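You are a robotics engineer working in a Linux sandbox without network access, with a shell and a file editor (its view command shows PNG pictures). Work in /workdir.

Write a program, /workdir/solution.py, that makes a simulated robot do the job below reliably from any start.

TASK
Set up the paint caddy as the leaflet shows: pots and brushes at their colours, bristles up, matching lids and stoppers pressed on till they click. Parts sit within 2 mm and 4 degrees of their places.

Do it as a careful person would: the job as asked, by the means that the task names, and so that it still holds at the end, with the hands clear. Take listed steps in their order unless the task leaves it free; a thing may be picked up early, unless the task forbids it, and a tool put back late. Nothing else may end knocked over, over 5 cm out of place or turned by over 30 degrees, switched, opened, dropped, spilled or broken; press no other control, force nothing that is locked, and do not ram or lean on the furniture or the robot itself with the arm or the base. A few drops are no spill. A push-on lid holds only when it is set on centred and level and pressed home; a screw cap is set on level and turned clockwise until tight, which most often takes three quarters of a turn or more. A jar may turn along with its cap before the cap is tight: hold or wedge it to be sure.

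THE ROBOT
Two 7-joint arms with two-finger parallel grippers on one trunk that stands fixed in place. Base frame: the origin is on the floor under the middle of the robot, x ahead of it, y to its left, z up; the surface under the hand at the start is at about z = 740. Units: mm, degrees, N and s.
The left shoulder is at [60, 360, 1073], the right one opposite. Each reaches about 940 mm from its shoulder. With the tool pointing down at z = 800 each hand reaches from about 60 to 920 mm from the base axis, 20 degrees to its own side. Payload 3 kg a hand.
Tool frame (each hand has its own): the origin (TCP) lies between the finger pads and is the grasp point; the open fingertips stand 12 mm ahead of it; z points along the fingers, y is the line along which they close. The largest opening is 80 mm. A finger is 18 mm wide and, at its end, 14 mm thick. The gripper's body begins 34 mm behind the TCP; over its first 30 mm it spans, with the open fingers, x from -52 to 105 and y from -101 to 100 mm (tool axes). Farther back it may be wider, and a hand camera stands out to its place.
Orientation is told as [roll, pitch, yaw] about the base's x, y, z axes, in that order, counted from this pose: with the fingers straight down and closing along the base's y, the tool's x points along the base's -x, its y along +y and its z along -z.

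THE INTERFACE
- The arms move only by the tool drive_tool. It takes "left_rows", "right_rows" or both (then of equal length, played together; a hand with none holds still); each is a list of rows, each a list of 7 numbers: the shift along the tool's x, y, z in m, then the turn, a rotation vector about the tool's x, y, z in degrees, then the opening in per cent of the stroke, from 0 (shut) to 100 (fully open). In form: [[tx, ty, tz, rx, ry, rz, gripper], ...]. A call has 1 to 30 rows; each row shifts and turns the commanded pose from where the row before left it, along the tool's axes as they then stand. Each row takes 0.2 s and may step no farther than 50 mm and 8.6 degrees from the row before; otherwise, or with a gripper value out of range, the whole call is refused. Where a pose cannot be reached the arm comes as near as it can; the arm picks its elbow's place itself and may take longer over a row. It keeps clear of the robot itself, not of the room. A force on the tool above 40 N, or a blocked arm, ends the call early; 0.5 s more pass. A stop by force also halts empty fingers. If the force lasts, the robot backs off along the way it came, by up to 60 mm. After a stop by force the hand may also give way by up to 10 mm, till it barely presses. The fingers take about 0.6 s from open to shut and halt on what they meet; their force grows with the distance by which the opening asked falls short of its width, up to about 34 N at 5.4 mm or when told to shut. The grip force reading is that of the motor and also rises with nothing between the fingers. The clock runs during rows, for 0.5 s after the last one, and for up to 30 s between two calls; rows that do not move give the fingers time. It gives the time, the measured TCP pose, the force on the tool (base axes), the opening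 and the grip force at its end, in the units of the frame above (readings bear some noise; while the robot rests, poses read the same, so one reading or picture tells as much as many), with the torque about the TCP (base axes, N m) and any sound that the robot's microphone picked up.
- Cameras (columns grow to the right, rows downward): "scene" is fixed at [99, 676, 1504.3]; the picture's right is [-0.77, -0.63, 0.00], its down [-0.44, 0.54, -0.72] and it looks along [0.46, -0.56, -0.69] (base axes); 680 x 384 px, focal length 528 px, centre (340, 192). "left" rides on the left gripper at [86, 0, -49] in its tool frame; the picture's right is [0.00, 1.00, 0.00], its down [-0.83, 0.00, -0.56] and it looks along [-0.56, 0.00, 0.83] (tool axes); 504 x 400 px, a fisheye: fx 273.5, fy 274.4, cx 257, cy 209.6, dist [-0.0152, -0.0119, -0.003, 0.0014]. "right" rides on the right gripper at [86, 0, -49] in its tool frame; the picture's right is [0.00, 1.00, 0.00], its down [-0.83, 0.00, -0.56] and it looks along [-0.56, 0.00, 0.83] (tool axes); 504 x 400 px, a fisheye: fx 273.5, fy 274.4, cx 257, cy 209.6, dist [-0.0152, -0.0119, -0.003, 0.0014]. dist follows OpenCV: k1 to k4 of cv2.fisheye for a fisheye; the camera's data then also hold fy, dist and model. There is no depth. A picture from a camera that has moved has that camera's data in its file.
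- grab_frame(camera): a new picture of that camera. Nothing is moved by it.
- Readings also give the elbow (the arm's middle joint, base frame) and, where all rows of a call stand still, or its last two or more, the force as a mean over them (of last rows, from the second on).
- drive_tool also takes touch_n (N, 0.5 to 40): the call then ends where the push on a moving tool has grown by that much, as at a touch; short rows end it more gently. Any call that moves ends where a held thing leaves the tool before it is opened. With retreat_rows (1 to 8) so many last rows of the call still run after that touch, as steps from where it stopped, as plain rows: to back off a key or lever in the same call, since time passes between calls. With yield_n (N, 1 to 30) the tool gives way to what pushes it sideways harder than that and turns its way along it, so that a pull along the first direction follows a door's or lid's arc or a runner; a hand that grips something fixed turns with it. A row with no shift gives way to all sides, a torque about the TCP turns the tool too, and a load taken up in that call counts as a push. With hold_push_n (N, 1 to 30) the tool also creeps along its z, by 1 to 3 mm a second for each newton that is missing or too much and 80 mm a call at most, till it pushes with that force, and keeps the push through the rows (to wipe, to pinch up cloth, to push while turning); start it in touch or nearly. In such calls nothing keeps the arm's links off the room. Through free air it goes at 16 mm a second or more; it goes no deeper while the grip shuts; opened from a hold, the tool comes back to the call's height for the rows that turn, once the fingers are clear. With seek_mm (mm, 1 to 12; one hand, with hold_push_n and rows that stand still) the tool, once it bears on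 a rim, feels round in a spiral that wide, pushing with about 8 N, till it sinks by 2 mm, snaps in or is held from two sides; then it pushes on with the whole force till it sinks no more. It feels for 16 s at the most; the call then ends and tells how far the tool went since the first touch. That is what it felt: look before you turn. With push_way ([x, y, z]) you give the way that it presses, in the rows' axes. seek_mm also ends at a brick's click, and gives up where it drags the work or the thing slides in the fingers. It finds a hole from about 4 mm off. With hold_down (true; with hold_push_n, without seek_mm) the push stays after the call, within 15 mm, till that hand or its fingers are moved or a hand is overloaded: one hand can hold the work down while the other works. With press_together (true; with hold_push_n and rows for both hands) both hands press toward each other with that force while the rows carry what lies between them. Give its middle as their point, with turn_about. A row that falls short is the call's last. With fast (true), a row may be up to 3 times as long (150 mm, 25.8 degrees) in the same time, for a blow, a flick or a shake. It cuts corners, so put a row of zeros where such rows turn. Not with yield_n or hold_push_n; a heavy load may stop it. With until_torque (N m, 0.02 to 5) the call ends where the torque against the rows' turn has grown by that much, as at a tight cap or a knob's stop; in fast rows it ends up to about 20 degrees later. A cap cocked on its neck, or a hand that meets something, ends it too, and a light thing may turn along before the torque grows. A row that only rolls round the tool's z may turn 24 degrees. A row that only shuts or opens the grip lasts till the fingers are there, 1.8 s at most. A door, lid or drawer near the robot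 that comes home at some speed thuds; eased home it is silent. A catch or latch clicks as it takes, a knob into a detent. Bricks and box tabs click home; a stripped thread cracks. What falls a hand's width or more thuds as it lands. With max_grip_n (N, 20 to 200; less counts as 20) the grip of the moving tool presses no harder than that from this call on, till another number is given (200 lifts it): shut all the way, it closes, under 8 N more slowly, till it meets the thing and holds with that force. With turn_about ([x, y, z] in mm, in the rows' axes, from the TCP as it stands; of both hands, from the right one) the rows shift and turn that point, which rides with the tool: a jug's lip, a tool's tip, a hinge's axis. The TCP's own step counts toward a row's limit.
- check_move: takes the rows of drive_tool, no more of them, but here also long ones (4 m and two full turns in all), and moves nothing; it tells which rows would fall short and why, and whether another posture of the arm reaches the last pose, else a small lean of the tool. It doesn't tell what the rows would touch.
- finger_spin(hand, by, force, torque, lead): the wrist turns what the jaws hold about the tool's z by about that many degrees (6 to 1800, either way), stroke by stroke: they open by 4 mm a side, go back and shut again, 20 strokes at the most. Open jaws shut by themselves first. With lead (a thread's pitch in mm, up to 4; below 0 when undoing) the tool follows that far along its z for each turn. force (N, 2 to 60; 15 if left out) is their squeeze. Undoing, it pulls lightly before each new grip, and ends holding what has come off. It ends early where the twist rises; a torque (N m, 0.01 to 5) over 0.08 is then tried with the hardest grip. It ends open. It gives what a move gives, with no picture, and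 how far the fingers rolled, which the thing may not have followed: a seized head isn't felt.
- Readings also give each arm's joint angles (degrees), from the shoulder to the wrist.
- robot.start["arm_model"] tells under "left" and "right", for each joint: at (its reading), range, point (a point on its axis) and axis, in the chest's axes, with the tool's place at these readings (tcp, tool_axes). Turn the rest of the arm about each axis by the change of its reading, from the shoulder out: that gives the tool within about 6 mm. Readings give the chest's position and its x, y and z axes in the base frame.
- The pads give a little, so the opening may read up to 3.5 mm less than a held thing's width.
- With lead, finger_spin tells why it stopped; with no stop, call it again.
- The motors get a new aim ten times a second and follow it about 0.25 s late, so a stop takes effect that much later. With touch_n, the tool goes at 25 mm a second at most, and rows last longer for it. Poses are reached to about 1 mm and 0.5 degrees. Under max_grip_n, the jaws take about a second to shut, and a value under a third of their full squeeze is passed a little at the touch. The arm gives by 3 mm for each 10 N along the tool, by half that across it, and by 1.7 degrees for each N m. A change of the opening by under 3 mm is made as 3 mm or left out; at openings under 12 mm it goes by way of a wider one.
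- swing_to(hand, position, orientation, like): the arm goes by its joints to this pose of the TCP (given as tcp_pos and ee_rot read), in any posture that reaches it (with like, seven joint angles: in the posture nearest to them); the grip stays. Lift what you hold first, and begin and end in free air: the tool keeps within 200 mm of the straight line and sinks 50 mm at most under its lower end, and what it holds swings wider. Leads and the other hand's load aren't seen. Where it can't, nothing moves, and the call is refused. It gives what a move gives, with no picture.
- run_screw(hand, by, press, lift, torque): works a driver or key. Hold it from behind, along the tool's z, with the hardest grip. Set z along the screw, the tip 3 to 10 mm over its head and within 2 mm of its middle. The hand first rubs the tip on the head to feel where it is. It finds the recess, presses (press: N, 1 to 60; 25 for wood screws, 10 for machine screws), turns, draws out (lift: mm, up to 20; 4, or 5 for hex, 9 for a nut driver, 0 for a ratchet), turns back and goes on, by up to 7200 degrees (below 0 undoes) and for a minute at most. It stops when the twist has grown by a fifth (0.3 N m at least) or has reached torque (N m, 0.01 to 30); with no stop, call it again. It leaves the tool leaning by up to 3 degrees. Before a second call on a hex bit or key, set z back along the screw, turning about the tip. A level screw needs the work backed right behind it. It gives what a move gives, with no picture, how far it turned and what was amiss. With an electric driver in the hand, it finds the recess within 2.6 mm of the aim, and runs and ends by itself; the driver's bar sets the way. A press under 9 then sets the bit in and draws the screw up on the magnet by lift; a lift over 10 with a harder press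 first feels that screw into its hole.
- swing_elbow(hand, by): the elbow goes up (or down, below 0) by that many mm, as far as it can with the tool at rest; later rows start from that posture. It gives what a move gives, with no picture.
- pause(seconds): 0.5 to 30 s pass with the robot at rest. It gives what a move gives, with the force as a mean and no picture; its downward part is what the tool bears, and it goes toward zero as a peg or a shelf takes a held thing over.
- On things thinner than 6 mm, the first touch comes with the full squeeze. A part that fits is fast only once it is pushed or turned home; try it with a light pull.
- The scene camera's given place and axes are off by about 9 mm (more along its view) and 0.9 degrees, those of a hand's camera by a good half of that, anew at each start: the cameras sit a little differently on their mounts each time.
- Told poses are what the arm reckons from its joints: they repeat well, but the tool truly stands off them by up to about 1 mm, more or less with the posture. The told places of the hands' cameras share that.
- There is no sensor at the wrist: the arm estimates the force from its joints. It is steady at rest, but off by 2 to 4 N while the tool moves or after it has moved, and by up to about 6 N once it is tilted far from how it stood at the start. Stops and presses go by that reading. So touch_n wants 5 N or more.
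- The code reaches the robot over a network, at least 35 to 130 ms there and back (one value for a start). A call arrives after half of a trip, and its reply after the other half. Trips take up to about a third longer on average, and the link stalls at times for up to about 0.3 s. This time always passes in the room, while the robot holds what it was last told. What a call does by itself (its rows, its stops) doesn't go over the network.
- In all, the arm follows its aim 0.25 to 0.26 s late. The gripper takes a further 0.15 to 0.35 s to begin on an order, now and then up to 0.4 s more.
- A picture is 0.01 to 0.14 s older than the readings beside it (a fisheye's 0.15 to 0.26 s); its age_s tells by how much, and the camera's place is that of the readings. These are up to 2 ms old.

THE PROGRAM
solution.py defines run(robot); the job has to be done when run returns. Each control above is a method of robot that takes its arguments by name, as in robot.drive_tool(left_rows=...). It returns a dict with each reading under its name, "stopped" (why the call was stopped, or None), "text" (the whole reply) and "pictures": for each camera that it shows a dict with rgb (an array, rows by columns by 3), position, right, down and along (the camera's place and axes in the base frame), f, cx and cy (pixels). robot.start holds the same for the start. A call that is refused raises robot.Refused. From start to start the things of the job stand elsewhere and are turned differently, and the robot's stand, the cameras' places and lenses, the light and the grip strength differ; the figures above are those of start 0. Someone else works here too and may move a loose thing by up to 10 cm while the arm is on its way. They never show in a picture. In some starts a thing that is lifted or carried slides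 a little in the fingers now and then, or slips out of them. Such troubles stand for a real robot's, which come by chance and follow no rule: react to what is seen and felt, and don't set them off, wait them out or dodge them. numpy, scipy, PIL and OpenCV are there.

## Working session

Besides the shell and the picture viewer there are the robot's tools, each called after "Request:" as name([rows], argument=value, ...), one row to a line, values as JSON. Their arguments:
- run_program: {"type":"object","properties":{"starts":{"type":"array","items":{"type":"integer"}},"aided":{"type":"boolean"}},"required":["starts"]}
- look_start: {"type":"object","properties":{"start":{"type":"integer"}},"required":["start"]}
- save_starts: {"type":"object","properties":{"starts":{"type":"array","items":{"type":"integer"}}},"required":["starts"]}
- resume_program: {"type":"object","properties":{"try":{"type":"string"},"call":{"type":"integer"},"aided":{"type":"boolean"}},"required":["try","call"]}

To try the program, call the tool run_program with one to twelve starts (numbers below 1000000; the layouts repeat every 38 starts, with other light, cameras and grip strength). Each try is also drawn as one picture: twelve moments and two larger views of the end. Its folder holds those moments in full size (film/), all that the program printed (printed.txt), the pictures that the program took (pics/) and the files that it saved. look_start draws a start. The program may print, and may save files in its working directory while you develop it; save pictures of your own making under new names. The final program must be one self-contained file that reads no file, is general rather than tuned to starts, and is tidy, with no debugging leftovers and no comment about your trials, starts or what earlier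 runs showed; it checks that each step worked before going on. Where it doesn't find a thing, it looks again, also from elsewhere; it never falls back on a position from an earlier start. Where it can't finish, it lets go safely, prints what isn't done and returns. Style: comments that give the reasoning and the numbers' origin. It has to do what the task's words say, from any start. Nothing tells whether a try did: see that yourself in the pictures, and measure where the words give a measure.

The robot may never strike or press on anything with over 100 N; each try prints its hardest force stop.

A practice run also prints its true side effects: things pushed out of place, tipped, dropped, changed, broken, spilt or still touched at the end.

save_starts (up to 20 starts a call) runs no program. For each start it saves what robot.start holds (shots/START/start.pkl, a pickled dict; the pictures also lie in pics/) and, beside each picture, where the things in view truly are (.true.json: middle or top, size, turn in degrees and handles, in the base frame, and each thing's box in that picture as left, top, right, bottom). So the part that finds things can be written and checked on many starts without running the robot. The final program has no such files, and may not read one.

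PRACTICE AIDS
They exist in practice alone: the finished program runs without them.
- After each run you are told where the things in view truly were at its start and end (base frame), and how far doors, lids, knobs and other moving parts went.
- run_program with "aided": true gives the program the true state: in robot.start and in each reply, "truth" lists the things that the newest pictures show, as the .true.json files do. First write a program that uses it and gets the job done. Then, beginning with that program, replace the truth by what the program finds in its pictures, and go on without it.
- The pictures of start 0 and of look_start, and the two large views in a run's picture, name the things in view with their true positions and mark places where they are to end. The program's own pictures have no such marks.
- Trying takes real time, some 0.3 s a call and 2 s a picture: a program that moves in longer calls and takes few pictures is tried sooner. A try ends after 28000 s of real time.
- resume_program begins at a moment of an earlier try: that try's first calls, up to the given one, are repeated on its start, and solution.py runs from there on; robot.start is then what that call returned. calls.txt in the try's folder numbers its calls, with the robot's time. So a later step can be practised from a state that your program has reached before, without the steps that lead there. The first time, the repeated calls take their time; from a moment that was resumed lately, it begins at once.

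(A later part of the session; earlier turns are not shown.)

View /workdir/v/a.png

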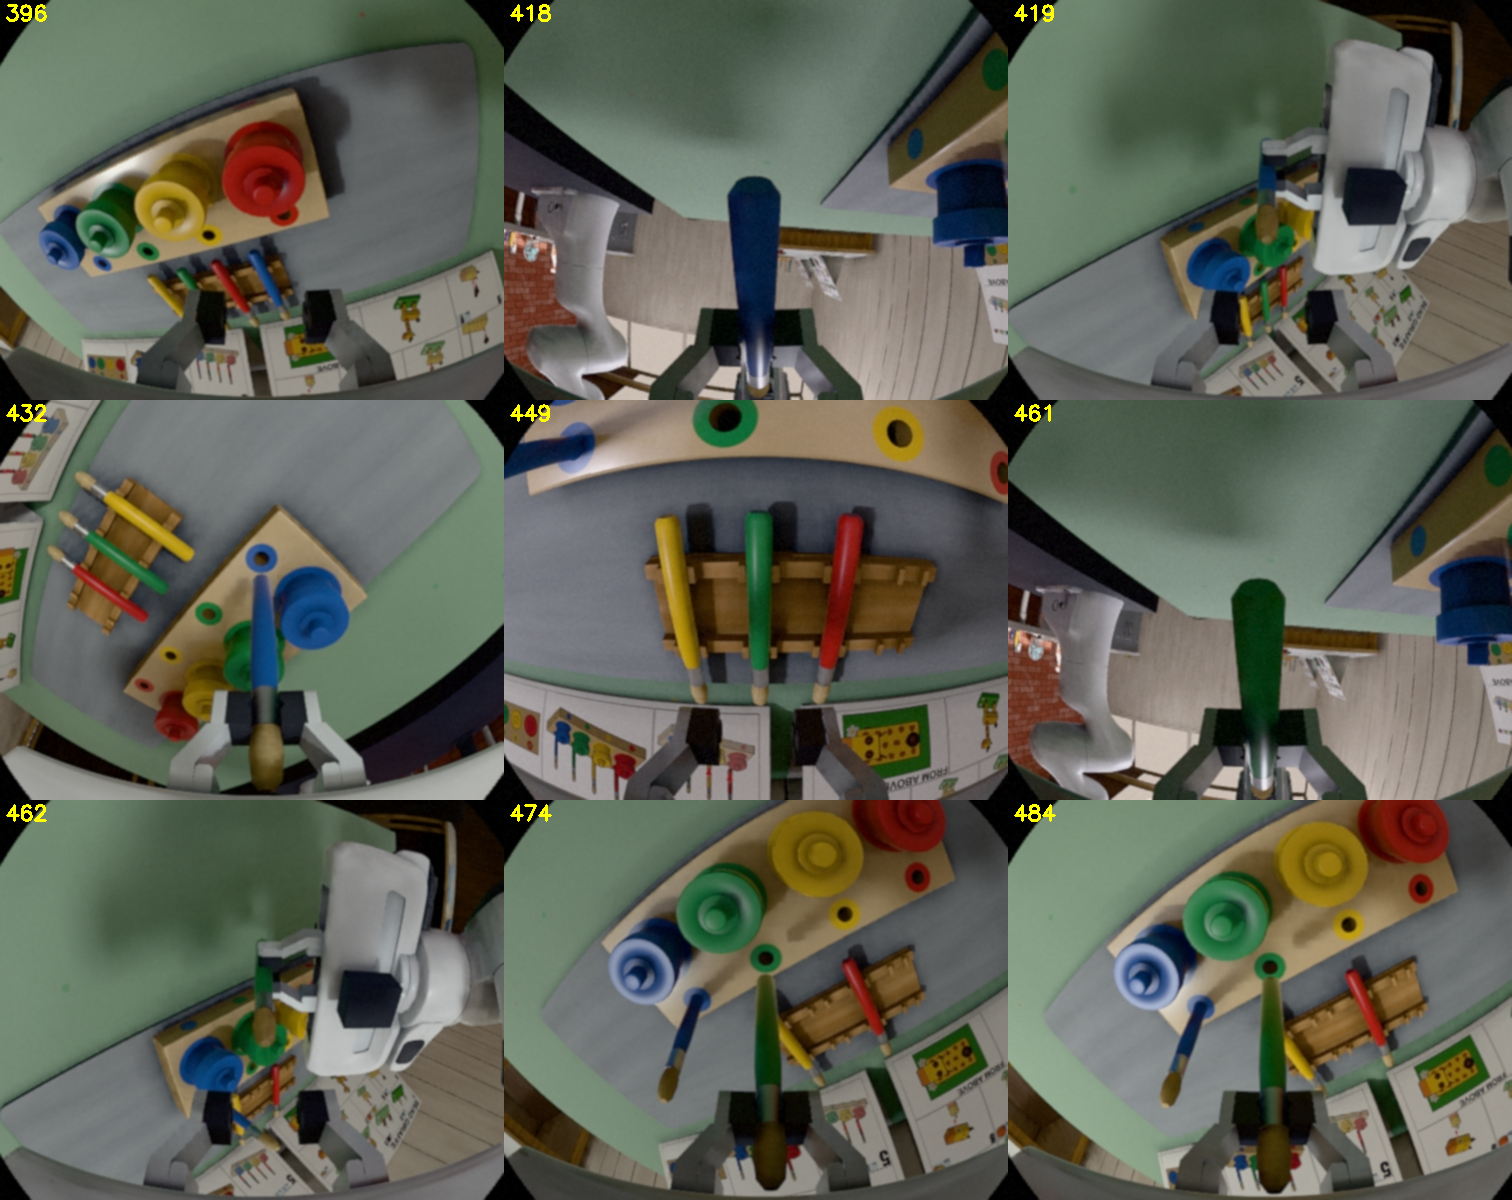

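```bash
cd /workdir; wc -l src/*.py dev/*.py; cat src/a_geometry.py
```

```text
   299 src/a_geometry.py
   266 src/b_vision.py
   160 src/c_arm.py
   178 src/d_scene.py
   221 src/e_plan.py
   335 src/f_job.py
    60 dev/base.py
    38 dev/cam.py
    54 dev/dbg.py
    17 dev/e1.py
    30 dev/e2.py
    50 dev/e3.py
    15 dev/mont.py
    30 dev/off.py
    21 dev/rp.py
    16 dev/show.py
    18 dev/stats.py
     6 dev/t1.py
     6 dev/t10.py
    43 dev/t2.py
    13 dev/t3.py
    14 dev/t4.py
    20 dev/t5.py
    21 dev/t6.py
    20 dev/t7.py
    10 dev/t8.py
    44 dev/t9.py
    28 dev/x1.py
  2033 total
"""Set up the paint caddy in the leaflet's order: pots, lids, stoppers, brushes.

Outline
  1. Find the caddy by its coloured rings and use it as a target to calibrate both hand cameras.
  2. Find each part by fitting its outline, and map the bare table and the leaflets' foot line.
  3. For each part: look again, grip it, pass it to the other hand if it has to be turned or is out of
     reach, measure how it sits in the fingers, feel it into its place, and check it there by sight.
Units are mm, N and radians unless a name says degrees; places are in the base frame.
"""
import functools
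import itertools

import cv2
import numpy as np
from scipy.spatial.transform import Rotation

HANDS = ("left", "right")
OTHER = {"left": "right", "right": "left"}
SIDE = {"left": 1, "right": -1}
COLOURS = ("blue", "green", "yellow", "red")      # order of the rings along the caddy, as in the leaflet
KINDS = ("pot", "lid", "stopper", "brush")        # steps 2 to 5 of the leaflet
UP = np.array([0.0, 0.0, 1.0])
TABLE_Z = 740.0                                   # from the robot's description
MAT_Z = TABLE_Z + 6.0                             # the work mat is 6 mm thick

# Parts as stacks of cones (radius below, radius above, from, to), the foot at 0; measured in side views.
PROFILES = {
    "pot": [(23.1, 23.95, 0, 1.5), (23.95, 25.7, 1.5, 58)],
    "lid": [(28.65, 28.35, 0, 14.2)],
    "stopper": [(8.7, 9.3, 0, 8), (13.2, 13.2, 8, 10.5), (7.15, 7.15, 10.5, 23)],
    "brush": [(4.3, 6.4, 0, 4), (6.4, 6.4, 4, 80), (6.4, 5.4, 80, 100), (5.6, 5.6, 100, 121), (6.2, 5.0, 121, 143)],
}
# The ways in which a part can rest, as degrees between its axis and the vertical; they follow from its shape.
RESTING = {"pot": (0, 88, 180), "lid": (0, 90), "stopper": (0, 114, 66, 180), "brush": (90,)}
HANDLE_CONES = 3            # only the brush's handle is coloured; ferrule and bristles follow
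# The caddy's frame: origin in the middle of its top, y along the row of holes; measured in pictures.
CADDY_SIZE = (120.0, 310.0, 30.0)
HOLE_PITCH = 76.0
POT_HOLE = (-16.0, 25.1, 32.0)                    # x, radius of the hole, outer radius of its ring
BRUSH_HOLE = (42.1, 6.5, 13.4)
# Height of each part's foot over the caddy's top when it is home; felt by putting the parts in.
SEAT = {"pot": -22.0, "lid": 24.3, "stopper": 30.5, "brush": -22.0}
LEAFLET_SLOPE = np.radians(60)                    # the leaflets' easels, measured in a side view


class Trouble(Exception):
    """A step did not work; the caller looks again and tries anew."""


# ---------------------------------------------------------------------------------------------- geometry

def unit(v):
    return v / np.maximum(np.linalg.norm(v, axis=-1, keepdims=True), 1e-12)


def turn(rotvec):
    return Rotation.from_rotvec(rotvec).as_matrix()


def degrees_between(a, b):
    return np.degrees(np.arccos(np.clip(unit(a) @ unit(b), -1, 1)))


def swing(a, b):
    """Rotation vector of the least turn that takes direction a to direction b."""
    axis = np.cross(a, b)
    if np.linalg.norm(axis) < 1e-9 and a @ b < 0:
        axis = np.cross(a, [0.6, 0.8, 0.0] if abs(a[2]) > 0.5 else UP) * 1e-9
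    return unit(axis * 1e6) * np.arctan2(np.linalg.norm(axis), a @ b)


class Pose:
    """A place p and three axes, the columns of R."""

    def __init__(self, p=(0, 0, 0), R=np.eye(3)):
        self.p, self.R = np.array(p, float), np.array(R, float)

    @staticmethod
    def along(p, axis):
        return Pose(p, turn(swing(UP, unit(np.asarray(axis, float)))))

    @property
    def z(self):
        return self.R[:, 2]

    def __matmul__(self, other):
        return Pose(self.place(other.p), self.R @ other.R)

    def inverse(self):
        return Pose(-self.p @ self.R, self.R.T)

    def place(self, points):
        return np.asarray(points) @ self.R.T + self.p

    def local(self, points):
        return (np.asarray(points) - self.p) @ self.R

    def moved(self, shift):
        return Pose(self.p + shift, self.R)

    def nudged(self, shift, rotvec, pivot):
        R = turn(rotvec)
        return Pose(pivot + R @ (self.p - pivot) + shift, R @ self.R)

    def spun(self, angle):
        return Pose(self.p, self.R @ turn([0, 0, angle]))

    def degrees_to(self, other):
        return np.degrees(np.arccos(np.clip((np.trace(self.R.T @ other.R) - 1) / 2, -1, 1)))


def circle(radius, spacing):
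    """Unit vectors round z, so many that they lie `spacing` apart at that radius."""
    a = np.linspace(0, 2 * np.pi, max(12, int(2 * np.pi * radius / spacing)), endpoint=False)
    return np.stack([np.cos(a), np.sin(a), 0 * a], 1)


class Turned:
    """A solid of revolution about its pose's z."""

    def __init__(self, cones, pose, colour=None):
        self.cones, self.pose, self.colour = cones, pose, colour
        self.length = cones[-1][3]
        self.radius = max(max(c[:2]) for c in cones)
        self.extent = np.hypot(self.radius, self.length / 2)

    @property
    def middle(self):
        return self.pose.p + self.pose.z * self.length / 2

    def gap(self, points):
        """Distance of each point from the solid, below zero inside it."""
        q = self.pose.local(points)
        rho, h = np.hypot(q[..., 0], q[..., 1]), q[..., 2]
        best = np.inf
        for r0, r1, h0, h1 in self.cones:
            out, over = rho - np.interp(h, (h0, h1), (r0, r1)), np.maximum(h0 - h, h - h1)
            best = np.minimum(best, np.hypot(out.clip(0), over.clip(0)) + np.maximum(out, over).clip(None, 0))
        return best

    def depth(self, eye, rays, grow=0.0, cones=None):
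        """Roughly how far each ray runs till it meets the solid; inf for a miss."""
        e, d = self.pose.local(eye), rays @ self.pose.R
        rise = np.where(np.abs(d[..., 2]) < 1e-9, 1e-9, d[..., 2])
        flat = np.maximum(d[..., 0] ** 2 + d[..., 1] ** 2, 1e-12)
        nearest = -(d[..., :2] @ e[:2]) / flat
        miss2 = e[:2] @ e[:2] - flat * nearest ** 2
        best = np.full(rise.shape, np.inf)
        for r0, r1, h0, h1 in cones or self.cones:
            ta, tb = (h0 - grow - e[2]) / rise, (h1 + grow - e[2]) / rise
            t0, t1 = np.minimum(ta, tb), np.maximum(ta, tb)
            for t in (t0, t1, np.clip(nearest, t0, t1)):
                r = np.interp(e[2] + t * rise, (h0, h1), (r0, r1)) + grow
                hit = (miss2 + flat * (t - nearest) ** 2 < r * r) & (t > 0)
                entry = np.maximum(t0, nearest - np.sqrt(np.maximum(r * r - miss2, 0) / flat))
                best = np.where(hit, np.minimum(best, entry), best)
        return best

    def skin(self, spacing=5.0):
        rings = [circle(r, spacing) * r + h * UP for r0, r1, h0, h1 in self.cones
                 for r, h in np.linspace((r0, h0), (r1, h1), int((h1 - h0) / spacing) + 2)]
        return np.vstack(rings)


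class Part(Turned):
    def __init__(self, kind, colour, pose=None):
        super().__init__(PROFILES[kind], pose, colour)
        self.kind = kind
        self.painted = self.cones[:HANDLE_CONES] if kind == "brush" else self.cones
        self.hold = None        # its pose in the tool frame while a hand holds it
        self.placing = False    # held so that it can be put in
        self.home = False       # put in its place
        self.last_seen = None   # where to begin looking if it gets lost

    def __str__(self):
        return f"{self.colour} {self.kind}"

    def at(self, pose):
        return Part(self.kind, self.colour, pose)

    def outline(self, eye):
        """Points on the edge of the coloured silhouette, their outward normals, and the colour's index."""
        e = self.pose.local(eye)
        points, normals = [], []
        for cone in self.painted:
            r0, r1, h0, h1 = cone
            limit = r0 + (r1 - r0) / (h1 - h0) * (e[2] - h0)        # the cone's radius at the eye's height
            ring = circle(r1, 1.5)
            facing = ring @ e > limit
            P, T = [], []
            for r, h, cap_facing in ((r0, h0, e[2] < h0), (r1, h1, e[2] > h1)):
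                rim = ring[facing != cap_facing]
                P.append(rim * r + h * UP)
                T.append(np.cross(UP, rim))
            if abs(limit) < np.hypot(*e[:2]) and h1 - h0 > 4:
                for sign in (1, -1):
                    a = np.arctan2(e[1], e[0]) + sign * np.arccos(limit / np.hypot(*e[:2]))
                    out = np.array([np.cos(a), np.sin(a), 0])
                    line = np.linspace(out * r0 + h0 * UP, out * r1 + h1 * UP, int((h1 - h0) / 1.5) + 2)[1:-1]
                    P.append(line)
                    T.append(np.tile(line[-1] - line[0], (len(line), 1)))
            P, T = np.vstack(P), np.vstack(T)
            n = unit(np.cross(T, P - e))
            n *= np.sign(np.sum(n * (P - (h0 + h1) / 2 * UP), 1))[:, None]
            # Keep what has no more of the part just outside it.
            free = np.isinf(self.depth(eye, unit(P + 0.6 * n - e) @ self.pose.R.T))
            points.append(P[free])
            normals.append(n[free])
        points = np.vstack(points)
        return self.pose.place(points), np.vstack(normals) @ self.pose.R.T, \
            np.full(len(points), COLOURS.index(self.colour))


class Boxes:
    """A solid made of boxes, each (x0, x1, y0, y1, z0, z1) in its pose's frame."""
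    colour = None

    def __init__(self, boxes, pose):
        boxes = np.array(boxes, float)
        self.low, self.high, self.pose = boxes[:, 0::2], boxes[:, 1::2], pose
        self.extent = np.linalg.norm(self.high.max(0) - self.low.min(0)) / 2

    @property
    def middle(self):
        return self.pose.place((self.high.max(0) + self.low.min(0)) / 2)

    def gap(self, points):
        q = self.pose.local(points)[..., None, :]
        d = np.maximum(self.low - q, q - self.high)
        return (np.linalg.norm(d.clip(0), axis=-1) + d.max(-1).clip(None, 0)).min(-1)

    def depth(self, eye, rays, grow=0.0):
        e, d = self.pose.local(eye), rays @ self.pose.R
        d = np.where(np.abs(d) < 1e-9, 1e-9, d)
        best = np.full(d.shape[:-1], np.inf)
        for low, high in zip(self.low - grow, self.high + grow):
            ta, tb = (low - e) / d, (high - e) / d
            t0, t1 = np.minimum(ta, tb).max(-1), np.maximum(ta, tb).min(-1)
            best = np.where((t0 < t1) & (t0 > 0), np.minimum(best, t0), best)
        return best

    def skin(self, spacing):
        faces = []
        for low, high in zip(self.low, self.high):
            axes = [np.linspace(a, b, int(np.ceil((b - a) / spacing)) + 1) for a, b in zip(low, high)]
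            grid = np.stack(np.meshgrid(*axes, indexing="ij"), -1).reshape(-1, 3)
            faces.append(grid[((grid == low) | (grid == high)).any(1)])
        return np.vstack(faces)


class Caddy(Boxes):
    def __init__(self, pose):
        x, y, z = CADDY_SIZE
        super().__init__([(-x / 2, x / 2, -y / 2, y / 2, -z, 0)], pose)

    @staticmethod
    def hole(colour, spec):
        return np.array([spec[0], (COLOURS.index(colour) - 1.5) * HOLE_PITCH, 0.0])

    def seat(self, part):
        """The pose of that part when it is home."""
        spec = BRUSH_HOLE if part.kind == "brush" else POT_HOLE
        return self.pose @ Pose(self.hole(part.colour, spec) + SEAT[part.kind] * UP)

    def rings(self):
        return [Turned([(spec[2], spec[2], 0, 0.1)], self.pose @ Pose(self.hole(colour, spec)), colour)
                for colour in COLOURS for spec in (POT_HOLE, BRUSH_HOLE)]

    def outline(self, eye):
        """Both edges of each ring; the normals point away from the paint."""
        points, normals, paints = [], [], []
        for colour, spec in itertools.product(COLOURS, (POT_HOLE, BRUSH_HOLE)):
            for radius, sign in ((spec[1], -1), (spec[2], 1)):
                out = circle(radius, 2.5)
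                P = self.pose.place(self.hole(colour, spec) + radius * out)
                out = out @ self.pose.R.T
                n = unit(np.cross(np.cross(self.pose.z, out), P - eye))
                points.append(P)
                normals.append(n * sign * np.sign(np.sum(n * out, 1))[:, None])
                paints.append(np.full(len(P), COLOURS.index(colour)))
        return np.vstack(points), np.vstack(normals), np.concatenate(paints)


# The hand in its tool frame, from the robot's description and side views of it.
FINGERTIP = 12.0            # the fingertips stand this far ahead of the TCP
PAD_MIDDLE = 3.0            # the pads run from -5.5 to 12
HAND_BODY = [(-13, 13, -101, 101, -46, -34), (-22, 22, -102, 102, -100, -46), (-32, 32, -45, 45, -107, -52),
             (-52, -22, -18, 18, -87, -45)]
CAMERA_BODY = [(66, 90, -16, 16, -80, -50), (86, 108, -16, 16, -88, -44), (30, 70, -7, 7, -102, -68)]
WRIST_BODY = [(-45, 45, -45, 45, -290, -107), (-75, 75, -75, 75, -145, -110)]
CAMERA_MOUNT = Pose((86, 0, -49), Rotation.from_matrix(
    np.array([[0, 1, 0], [-0.827, 0, -0.562], [-0.562, 0, 0.827]]).T).as_matrix())


def finger_boxes(opening):
    """Each finger: the pad with its steel, the slanting shank, and the root."""
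    w = opening / 2
    spans = ((9, w, w + 15, -6, FINGERTIP), (9.5, w + 8, w + 22, -16, -6), (11, w + 10, w + 28, -34, -16))
    return [(-x, x, *sorted((s * y0, s * y1)), z0, z1) for x, y0, y1, z0, z1 in spans for s in (1, -1)]
```

```bash
cd /workdir; cat src/b_vision.py
```

```text
# ------------------------------------------------------------------------------------------------ vision

def sample(image, uv):
    uv = np.asarray(uv, np.float32)
    flat = uv.reshape(-1, 2)
    rows = -(-len(flat) // 1000)                    # cv2.remap wants a map of modest width
    grid = np.resize(flat, (rows, 1000, 2))
    out = cv2.remap(image, grid, None, cv2.INTER_LINEAR, borderMode=cv2.BORDER_CONSTANT)
    return out.reshape(rows * 1000, -1)[:len(flat)].reshape(uv.shape[:-1] + image.shape[2:])


class Camera:
    """A hand's fisheye camera: its mount, colour balance and the ray of each pixel."""

    def __init__(self, picture):
        self.mount = CAMERA_MOUNT
        self.focal = np.array([picture["f"], picture["fy"]])
        self.centre = np.array([picture["cx"], picture["cy"]])
        self.dist = np.array(picture["dist"])
        rows, columns = picture["rgb"].shape[:2]
        d = (np.stack(np.meshgrid(np.arange(columns), np.arange(rows)), -1) - self.centre) / self.focal
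        angles = np.linspace(0, 1.4, 500)
        theta = np.interp(np.linalg.norm(d, axis=-1), self.bent(angles), angles)[..., None]
        self.rays = np.concatenate([unit(d) * np.sin(theta), np.cos(theta)], -1)
        # The lens leaves the corners black, and the picture's border is no edge of a thing.
        lit = (picture["rgb"].max(-1) > 12) | (theta[..., 0] < 0.85)
        self.usable = cv2.erode(np.pad(lit, 1).astype(np.uint8), np.ones((11, 11)))[1:-1, 1:-1].astype(np.float32)
        self.balance = self.white_balance(picture["rgb"])

    def bent(self, theta):
        return theta * (1 + sum(k * theta ** (2 * i + 2) for i, k in enumerate(self.dist)))

    @staticmethod
    def white_balance(rgb):
        """Gains that give the lit table its mean colour over many cameras (red and blue 0.81 of green)."""
        r, g, b = np.moveaxis(cv2.blur(rgb.astype(np.float32), (5, 5)), -1, 0)
        table = (g > 40) & (r > 0.6 * g) & (r < 0.93 * g) & (b > 0.6 * g) & (b < 0.95 * g)
        if table.mean() < 0.03:
            return np.ones(3, np.float32)
        table &= g >= np.median(g[table])
        return np.float32([0.81 / np.median(r[table] / g[table]), 1, 0.81 / np.median(b[table] / g[table])])


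class View:
    """One picture, with the hand's pose at that time and what may hide things: the robot and what it carries."""

    def __init__(self, camera, rgb, tool, robot_solids, carried=()):
        self.camera, self.tool, self.robot_solids, self.carried = camera, tool, robot_solids, list(carried)
        self.rgb = cv2.GaussianBlur(rgb.astype(np.float32) * camera.balance, (0, 0), 0.7)
        r, g, b = np.moveaxis(cv2.GaussianBlur(self.rgb, (0, 0), 0.7), -1, 0)
        # How much each pixel looks like each paint: about 0.6 on the paint, 0.3 under glare, and 0 on the
        # grey mat, the pale green table and the wood. The 10 keeps the grain of dark pixels down.
        self.paint = [np.clip(x, 0, 0.6).astype(np.float32) for x in (
            np.minimum(b - r, 3 * (b - g)) / (b + 10) - 0.15,
            1.4 * (np.minimum(g - r, 2 * (g - b)) / (g + 10) - 0.26),
            1.4 * (g - b - np.maximum(1.3 * (r - g), 3 * (g - r))) / (r + 10),
            (r - g - np.abs(g - b)) / (r + 10))]

    @property
    def eye(self):
        return self.tool @ self.camera.mount

    def pixels(self, points):
        q = self.eye.local(points)
        theta = np.arctan2(np.linalg.norm(q[..., :2], axis=-1), q[..., 2]).clip(0, 1.4)
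        return unit(q[..., :2]) * self.camera.bent(theta)[..., None] * self.camera.focal + self.camera.centre

    def sees(self, points, solids=()):
        """Which points lie in the picture with neither the robot nor one of these solids before them."""
        eye = self.eye.p
        rays, far = unit(points - eye), np.linalg.norm(points - eye, axis=-1)
        seen = sample(self.camera.usable, self.pixels(points)) > 0.9
        # A finger hides even what lies just before it, as its dark pad gives no clean edge.
        hiding = [(s, 1.5, 3.0) for s in self.robot_solids]
        hiding += [(s, 1.0 if s.colour else 0.0, -2.0) for s in self.carried + list(solids)]
        for solid, grow, slack in hiding:
            way = solid.middle - eye
            near = seen & (way @ way - (rays @ way).clip(0) ** 2 < (solid.extent + 3) ** 2)
            if near.any():
                seen[near] = solid.depth(eye, rays[near], grow) > far[near] + slack
        return seen

    def patches(self, colour, known):
        """For each patch of that paint that no known solid accounts for, the rays to its pixels."""
        rays = self.camera.rays @ self.eye.R.T
        mask = (self.paint[COLOURS.index(colour)] > 0.2) & (self.camera.usable > 0) & (rays[..., 2] < -0.3)
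        for solid in known + self.carried:
            mask[mask] = np.isinf(solid.depth(self.eye.p, rays[mask], 3.0))
        count, labels, stats, _ = cv2.connectedComponentsWithStats(
            cv2.morphologyEx(mask.astype(np.uint8), cv2.MORPH_OPEN, np.ones((3, 3))))
        return [rays[labels == i] for i in range(1, count) if stats[i, cv2.CC_STAT_AREA] >= 40]

    def edges(self, points, normals, paints, span):
        """How far along each normal (mm) the paint ends, whether it was found, and the pixels per mm."""
        start = self.pixels(points)
        way = self.pixels(points + normals) - start
        scale = np.linalg.norm(way, axis=1)
        reach = np.maximum(span * scale, 1.5)
        half = int(min(reach.max(), 40) * 2) + 8
        steps = np.arange(-half, half + 1) * 0.5
        uv = start[:, None] + steps[:, None] * unit(way)[:, None]
        like = np.zeros(uv.shape[:2], np.float32)
        for k in np.unique(paints):
            like[paints == k] = sample(self.paint[k], uv[paints == k])
        means = cv2.blur(like, (5, 1))
        drop = np.roll(means, 4, 1) - np.roll(means, -4, 1)
        allowed = (np.abs(steps) <= reach[:, None]) & (np.abs(steps) <= (half - 8) * 0.5)
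        at = np.where(allowed, drop * (1 - 0.3 * np.abs(steps) / reach[:, None]), -1).argmax(1)
        row = np.arange(len(at))[:, None]
        # The ratio above leans toward the darker side of an edge, so the plain colour step places it.
        window = at[:, None] + np.arange(-7, 8)
        rgb = sample(self.rgb, uv[row, window])
        contrast = rgb[:, :3].mean(1) - rgb[:, -3:].mean(1)
        slope = np.einsum("nsc,nc->ns", rgb[:, :-2] - rgb[:, 2:], unit(contrast))
        weight = (slope - 0.4 * slope.max(1, keepdims=True)).clip(0) + 1e-9
        found = (weight * steps[window[:, 1:-1]]).sum(1) / weight.sum(1)
        good = (drop[row[:, 0], at] > 0.09) & (np.linalg.norm(contrast, axis=1) > 8)
        return found / scale, good, scale


def fit(thing, views, others, spans, spread, frame=None, calibrate=False):
    """Move `thing` till its outline lies on the edges in the views; returns the share of it that does.

    spans: how far (mm) edges are sought, round by round. spread: how far off the first guess may be, three
    shifts (mm) and three turns (degrees) in `frame`, or else in base axes about the thing's middle.
    With `calibrate` the cameras' mounts are fitted too.
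    """
    cameras = list({id(v.camera): v.camera for v in views}.values()) if calibrate else []
    # Each of several views may be off by itself, as the told tool pose is: 0.3 mm and 0.06 degrees.
    wobble = [0.3] * 3 + [np.radians(0.06)] * 3 if len(views) > 1 else [1e-3] * 3 + [1e-6] * 3
    sigma = np.r_[spread[:3], np.radians(spread[3:]), ([8] * 3 + [0.02] * 3) * len(cameras), wobble * len(views)]
    first_view = 6 + 6 * len(cameras)
    total = np.zeros(len(sigma))
    agree = 0.0
    for span in spans:
        pivot, axes = (frame.p, frame.R) if frame else (thing.middle, np.eye(3))
        blocks, offsets, expected = [], [], 0
        for i, view in enumerate(views):
            eye = view.eye
            P, n, paints = thing.outline(eye.p)
            keep = view.sees(P, others) if len(P) else np.zeros(0, bool)
            for other in others + view.carried:         # next to something of its own colour the paint has no edge
                if other.colour:
                    alike = keep & (paints == COLOURS.index(other.colour))
                    keep[alike] = np.isinf(other.depth(eye.p, unit(P[alike] - eye.p), 2.0))
            if not keep.any():
                continue
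            expected += keep.sum()
            offset, good, scale = view.edges(P[keep], n[keep], paints[keep], span)
            P, n, offset, scale = P[keep][good], n[keep][good], offset[good], scale[good]
            J = np.zeros((len(P), len(sigma)))
            J[:, :6] = np.hstack([n @ axes, np.cross(P - pivot, n) @ axes])
            of_camera = -np.hstack([n @ eye.R, np.cross(P - eye.p, n) @ eye.R])
            J[:, first_view + 6 * i:first_view + 6 * i + 6] = of_camera
            if calibrate:
                k = 6 + 6 * cameras.index(view.camera)
                J[:, k:k + 6] = of_camera
            blocks.append(J * scale[:, None])
            offsets.append(offset * scale)
        if sum(map(len, offsets)) < 12:
            return 0.0
        J, offset = np.vstack(blocks) * sigma, np.concatenate(offsets)          # in pixels
        step = np.zeros(len(sigma))
        for width in np.geomspace(max(np.percentile(np.abs(offset), 75), 0.7), 0.7, 8):
            # Neighbouring points err alike, so each counts as if its error were a whole pixel.
            w = 1 / (1 + ((offset - J @ step) / width) ** 2) ** 2 * (0.7 / width) ** 2
            step = np.linalg.solve((J.T * w) @ J + np.eye(len(sigma)), (J.T * w) @ offset - total)
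        agree = np.sum(np.abs(offset - J @ step) < 1.0) / expected
        total[:first_view] += step[:first_view]
        step *= sigma
        thing.pose = thing.pose.nudged(axes @ step[:3], axes @ step[3:6], pivot)
        for k, camera in enumerate(cameras, 1):
            camera.mount = camera.mount @ Pose(step[6 * k:6 * k + 3], turn(step[6 * k + 3:6 * k + 6]))
    return agree


def plan_grid(cell):
    """Points (x, y, 0) that cover all of the table within the arms' reach."""
    x, y = np.meshgrid(np.arange(200, 1050, cell), np.arange(-750, 850, cell), indexing="ij")
    return np.stack([x, y, 0 * x], -1).astype(float)


def search_caddy(view, top_z):
    """The best match (score, pose) of the eight rings in a view, with the caddy's top at about top_z."""
    cell = 3.0
    grid = plan_grid(cell)
    uv = view.pixels(grid + top_z * UP)
    seen = sample(view.camera.usable, uv)
    rho = np.hypot(*np.mgrid[-15:16, -15:16]) * cell
    maps = []
    for (k, colour), spec in itertools.product(enumerate(COLOURS), (POT_HOLE, BRUSH_HOLE)):
        ring, around = (rho > spec[1]) & (rho < spec[2]), (rho > spec[2] + 3) & (rho < spec[2] + 10)
        kernel = (ring / ring.sum() - around / around.sum()).astype(np.float32)
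        response = cv2.filter2D(sample(view.paint[k], uv).clip(0, 0.3) / 0.3 * seen, -1, kernel)
        maps.append((Caddy.hole(colour, spec), cv2.dilate(response, np.ones((3, 3))) * 0.7 + response * 0.3))
    best = (-np.inf, None)
    for yaw in np.radians(np.arange(0, 360, 2.5)):
        R = turn(yaw * UP)
        score = sum(np.roll(m, -np.rint((R @ hole)[:2] / cell).astype(int), (0, 1)) for hole, m in maps) / len(maps)
        at = np.unravel_index(score.argmax(), score.shape)
        if score[at] > best[0]:
            best = (score[at], Pose(grid[at] + top_z * UP, R))
    return best


def search_leaflets(views, nearest):
    """The x of the leaflets' foot: the sloping plane on which their print looks alike in most views."""
    y, up = np.meshgrid(np.arange(-400, 600, 4.0), np.arange(20, 160, 4.0))
    plane = np.stack([up * np.cos(LEAFLET_SLOPE), y, TABLE_Z + up * np.sin(LEAFLET_SLOPE)], -1)
    greys = [np.log(view.rgb.mean(-1) + 20) for view in views]
    feet, scores = np.arange(nearest, 1100, 6.0), []
    for foot in feet:
        prints = []
        for view, grey in zip(views, greys):
            uv = view.pixels(plane + (foot, 0, 0))
            flat = sample(grey, uv)
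            detail = np.tanh(10 * (cv2.GaussianBlur(flat, (0, 0), 0.8) - cv2.GaussianBlur(flat, (0, 0), 3)))
            prints.append(detail * cv2.erode(sample(view.camera.usable, uv), np.ones((9, 9))))
        prints = np.array(prints)
        scores.append(np.sum(prints.sum(0) ** 2) / np.sum(prints ** 2))
    return feet[np.argmax(scores)]


def shadow(eye, rays):
    """The convex outline that these rays draw on the mat's plane, and its area."""
    hull = cv2.convexHull((eye + rays * (MAT_Z - eye[2]) / rays[:, 2:])[:, :2].astype(np.float32))
    return hull, cv2.contourArea(hull)


def guesses(part, view, rays, supports):
    """Poses in which the part, resting on one of the supports, would make this patch: (overlap, pose)."""
    eye = view.eye.p
    patch, area = shadow(eye, rays)
    middle = np.append(cv2.minAreaRect(patch)[0], MAT_Z)
    skin = Turned(part.painted, Pose()).skin(10.0)
    centre = part.painted[-1][3] / 2 * UP
    found = []
    for tilt, support in itertools.product(np.radians(RESTING[part.kind]), supports):
        best = (0.0, None)
        for yaw in np.radians(np.arange(0, 360, 3 if part.kind == "brush" else 20)) if 0 < tilt < np.pi else [0]:
            R = turn(yaw * UP) @ turn([0, tilt, 0])
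            points = (skin - centre) @ R.T
            at = eye + (middle - eye) * (support - points[:, 2].min() - eye[2]) / (MAT_Z - eye[2])
            hull, size = shadow(eye, points + at - eye)
            if not 0.35 < area / size < 2.2:
                break
            common = cv2.intersectConvexConvex(hull, patch)[0]
            best = max(best, (common / (area + size - common), Pose(at - R @ centre, R)), key=lambda b: b[0])
        if best[0] > 0.4:
            found.append(best)
    return found


def bristle_contrast(brush, views, others):
    """How much more tan than its surroundings the place of the bristles is, over the views that show it."""
    line = brush.pose.p + np.linspace(125, 137, 5)[:, None] * brush.pose.z
    values = [0.0]
    for view in views:
        if view.sees(line, others).all():
            aside = 11 * unit(np.cross(brush.pose.z, line[0] - view.eye.p))
            r, _, b = np.moveaxis(sample(view.rgb, view.pixels(np.array([line, line + aside, line - aside]))), -1, 0)
            tan = ((r - b) / (r + 10)).mean(1)
            values.append(tan[0] - tan[1:].mean())
    return np.mean(values)
```

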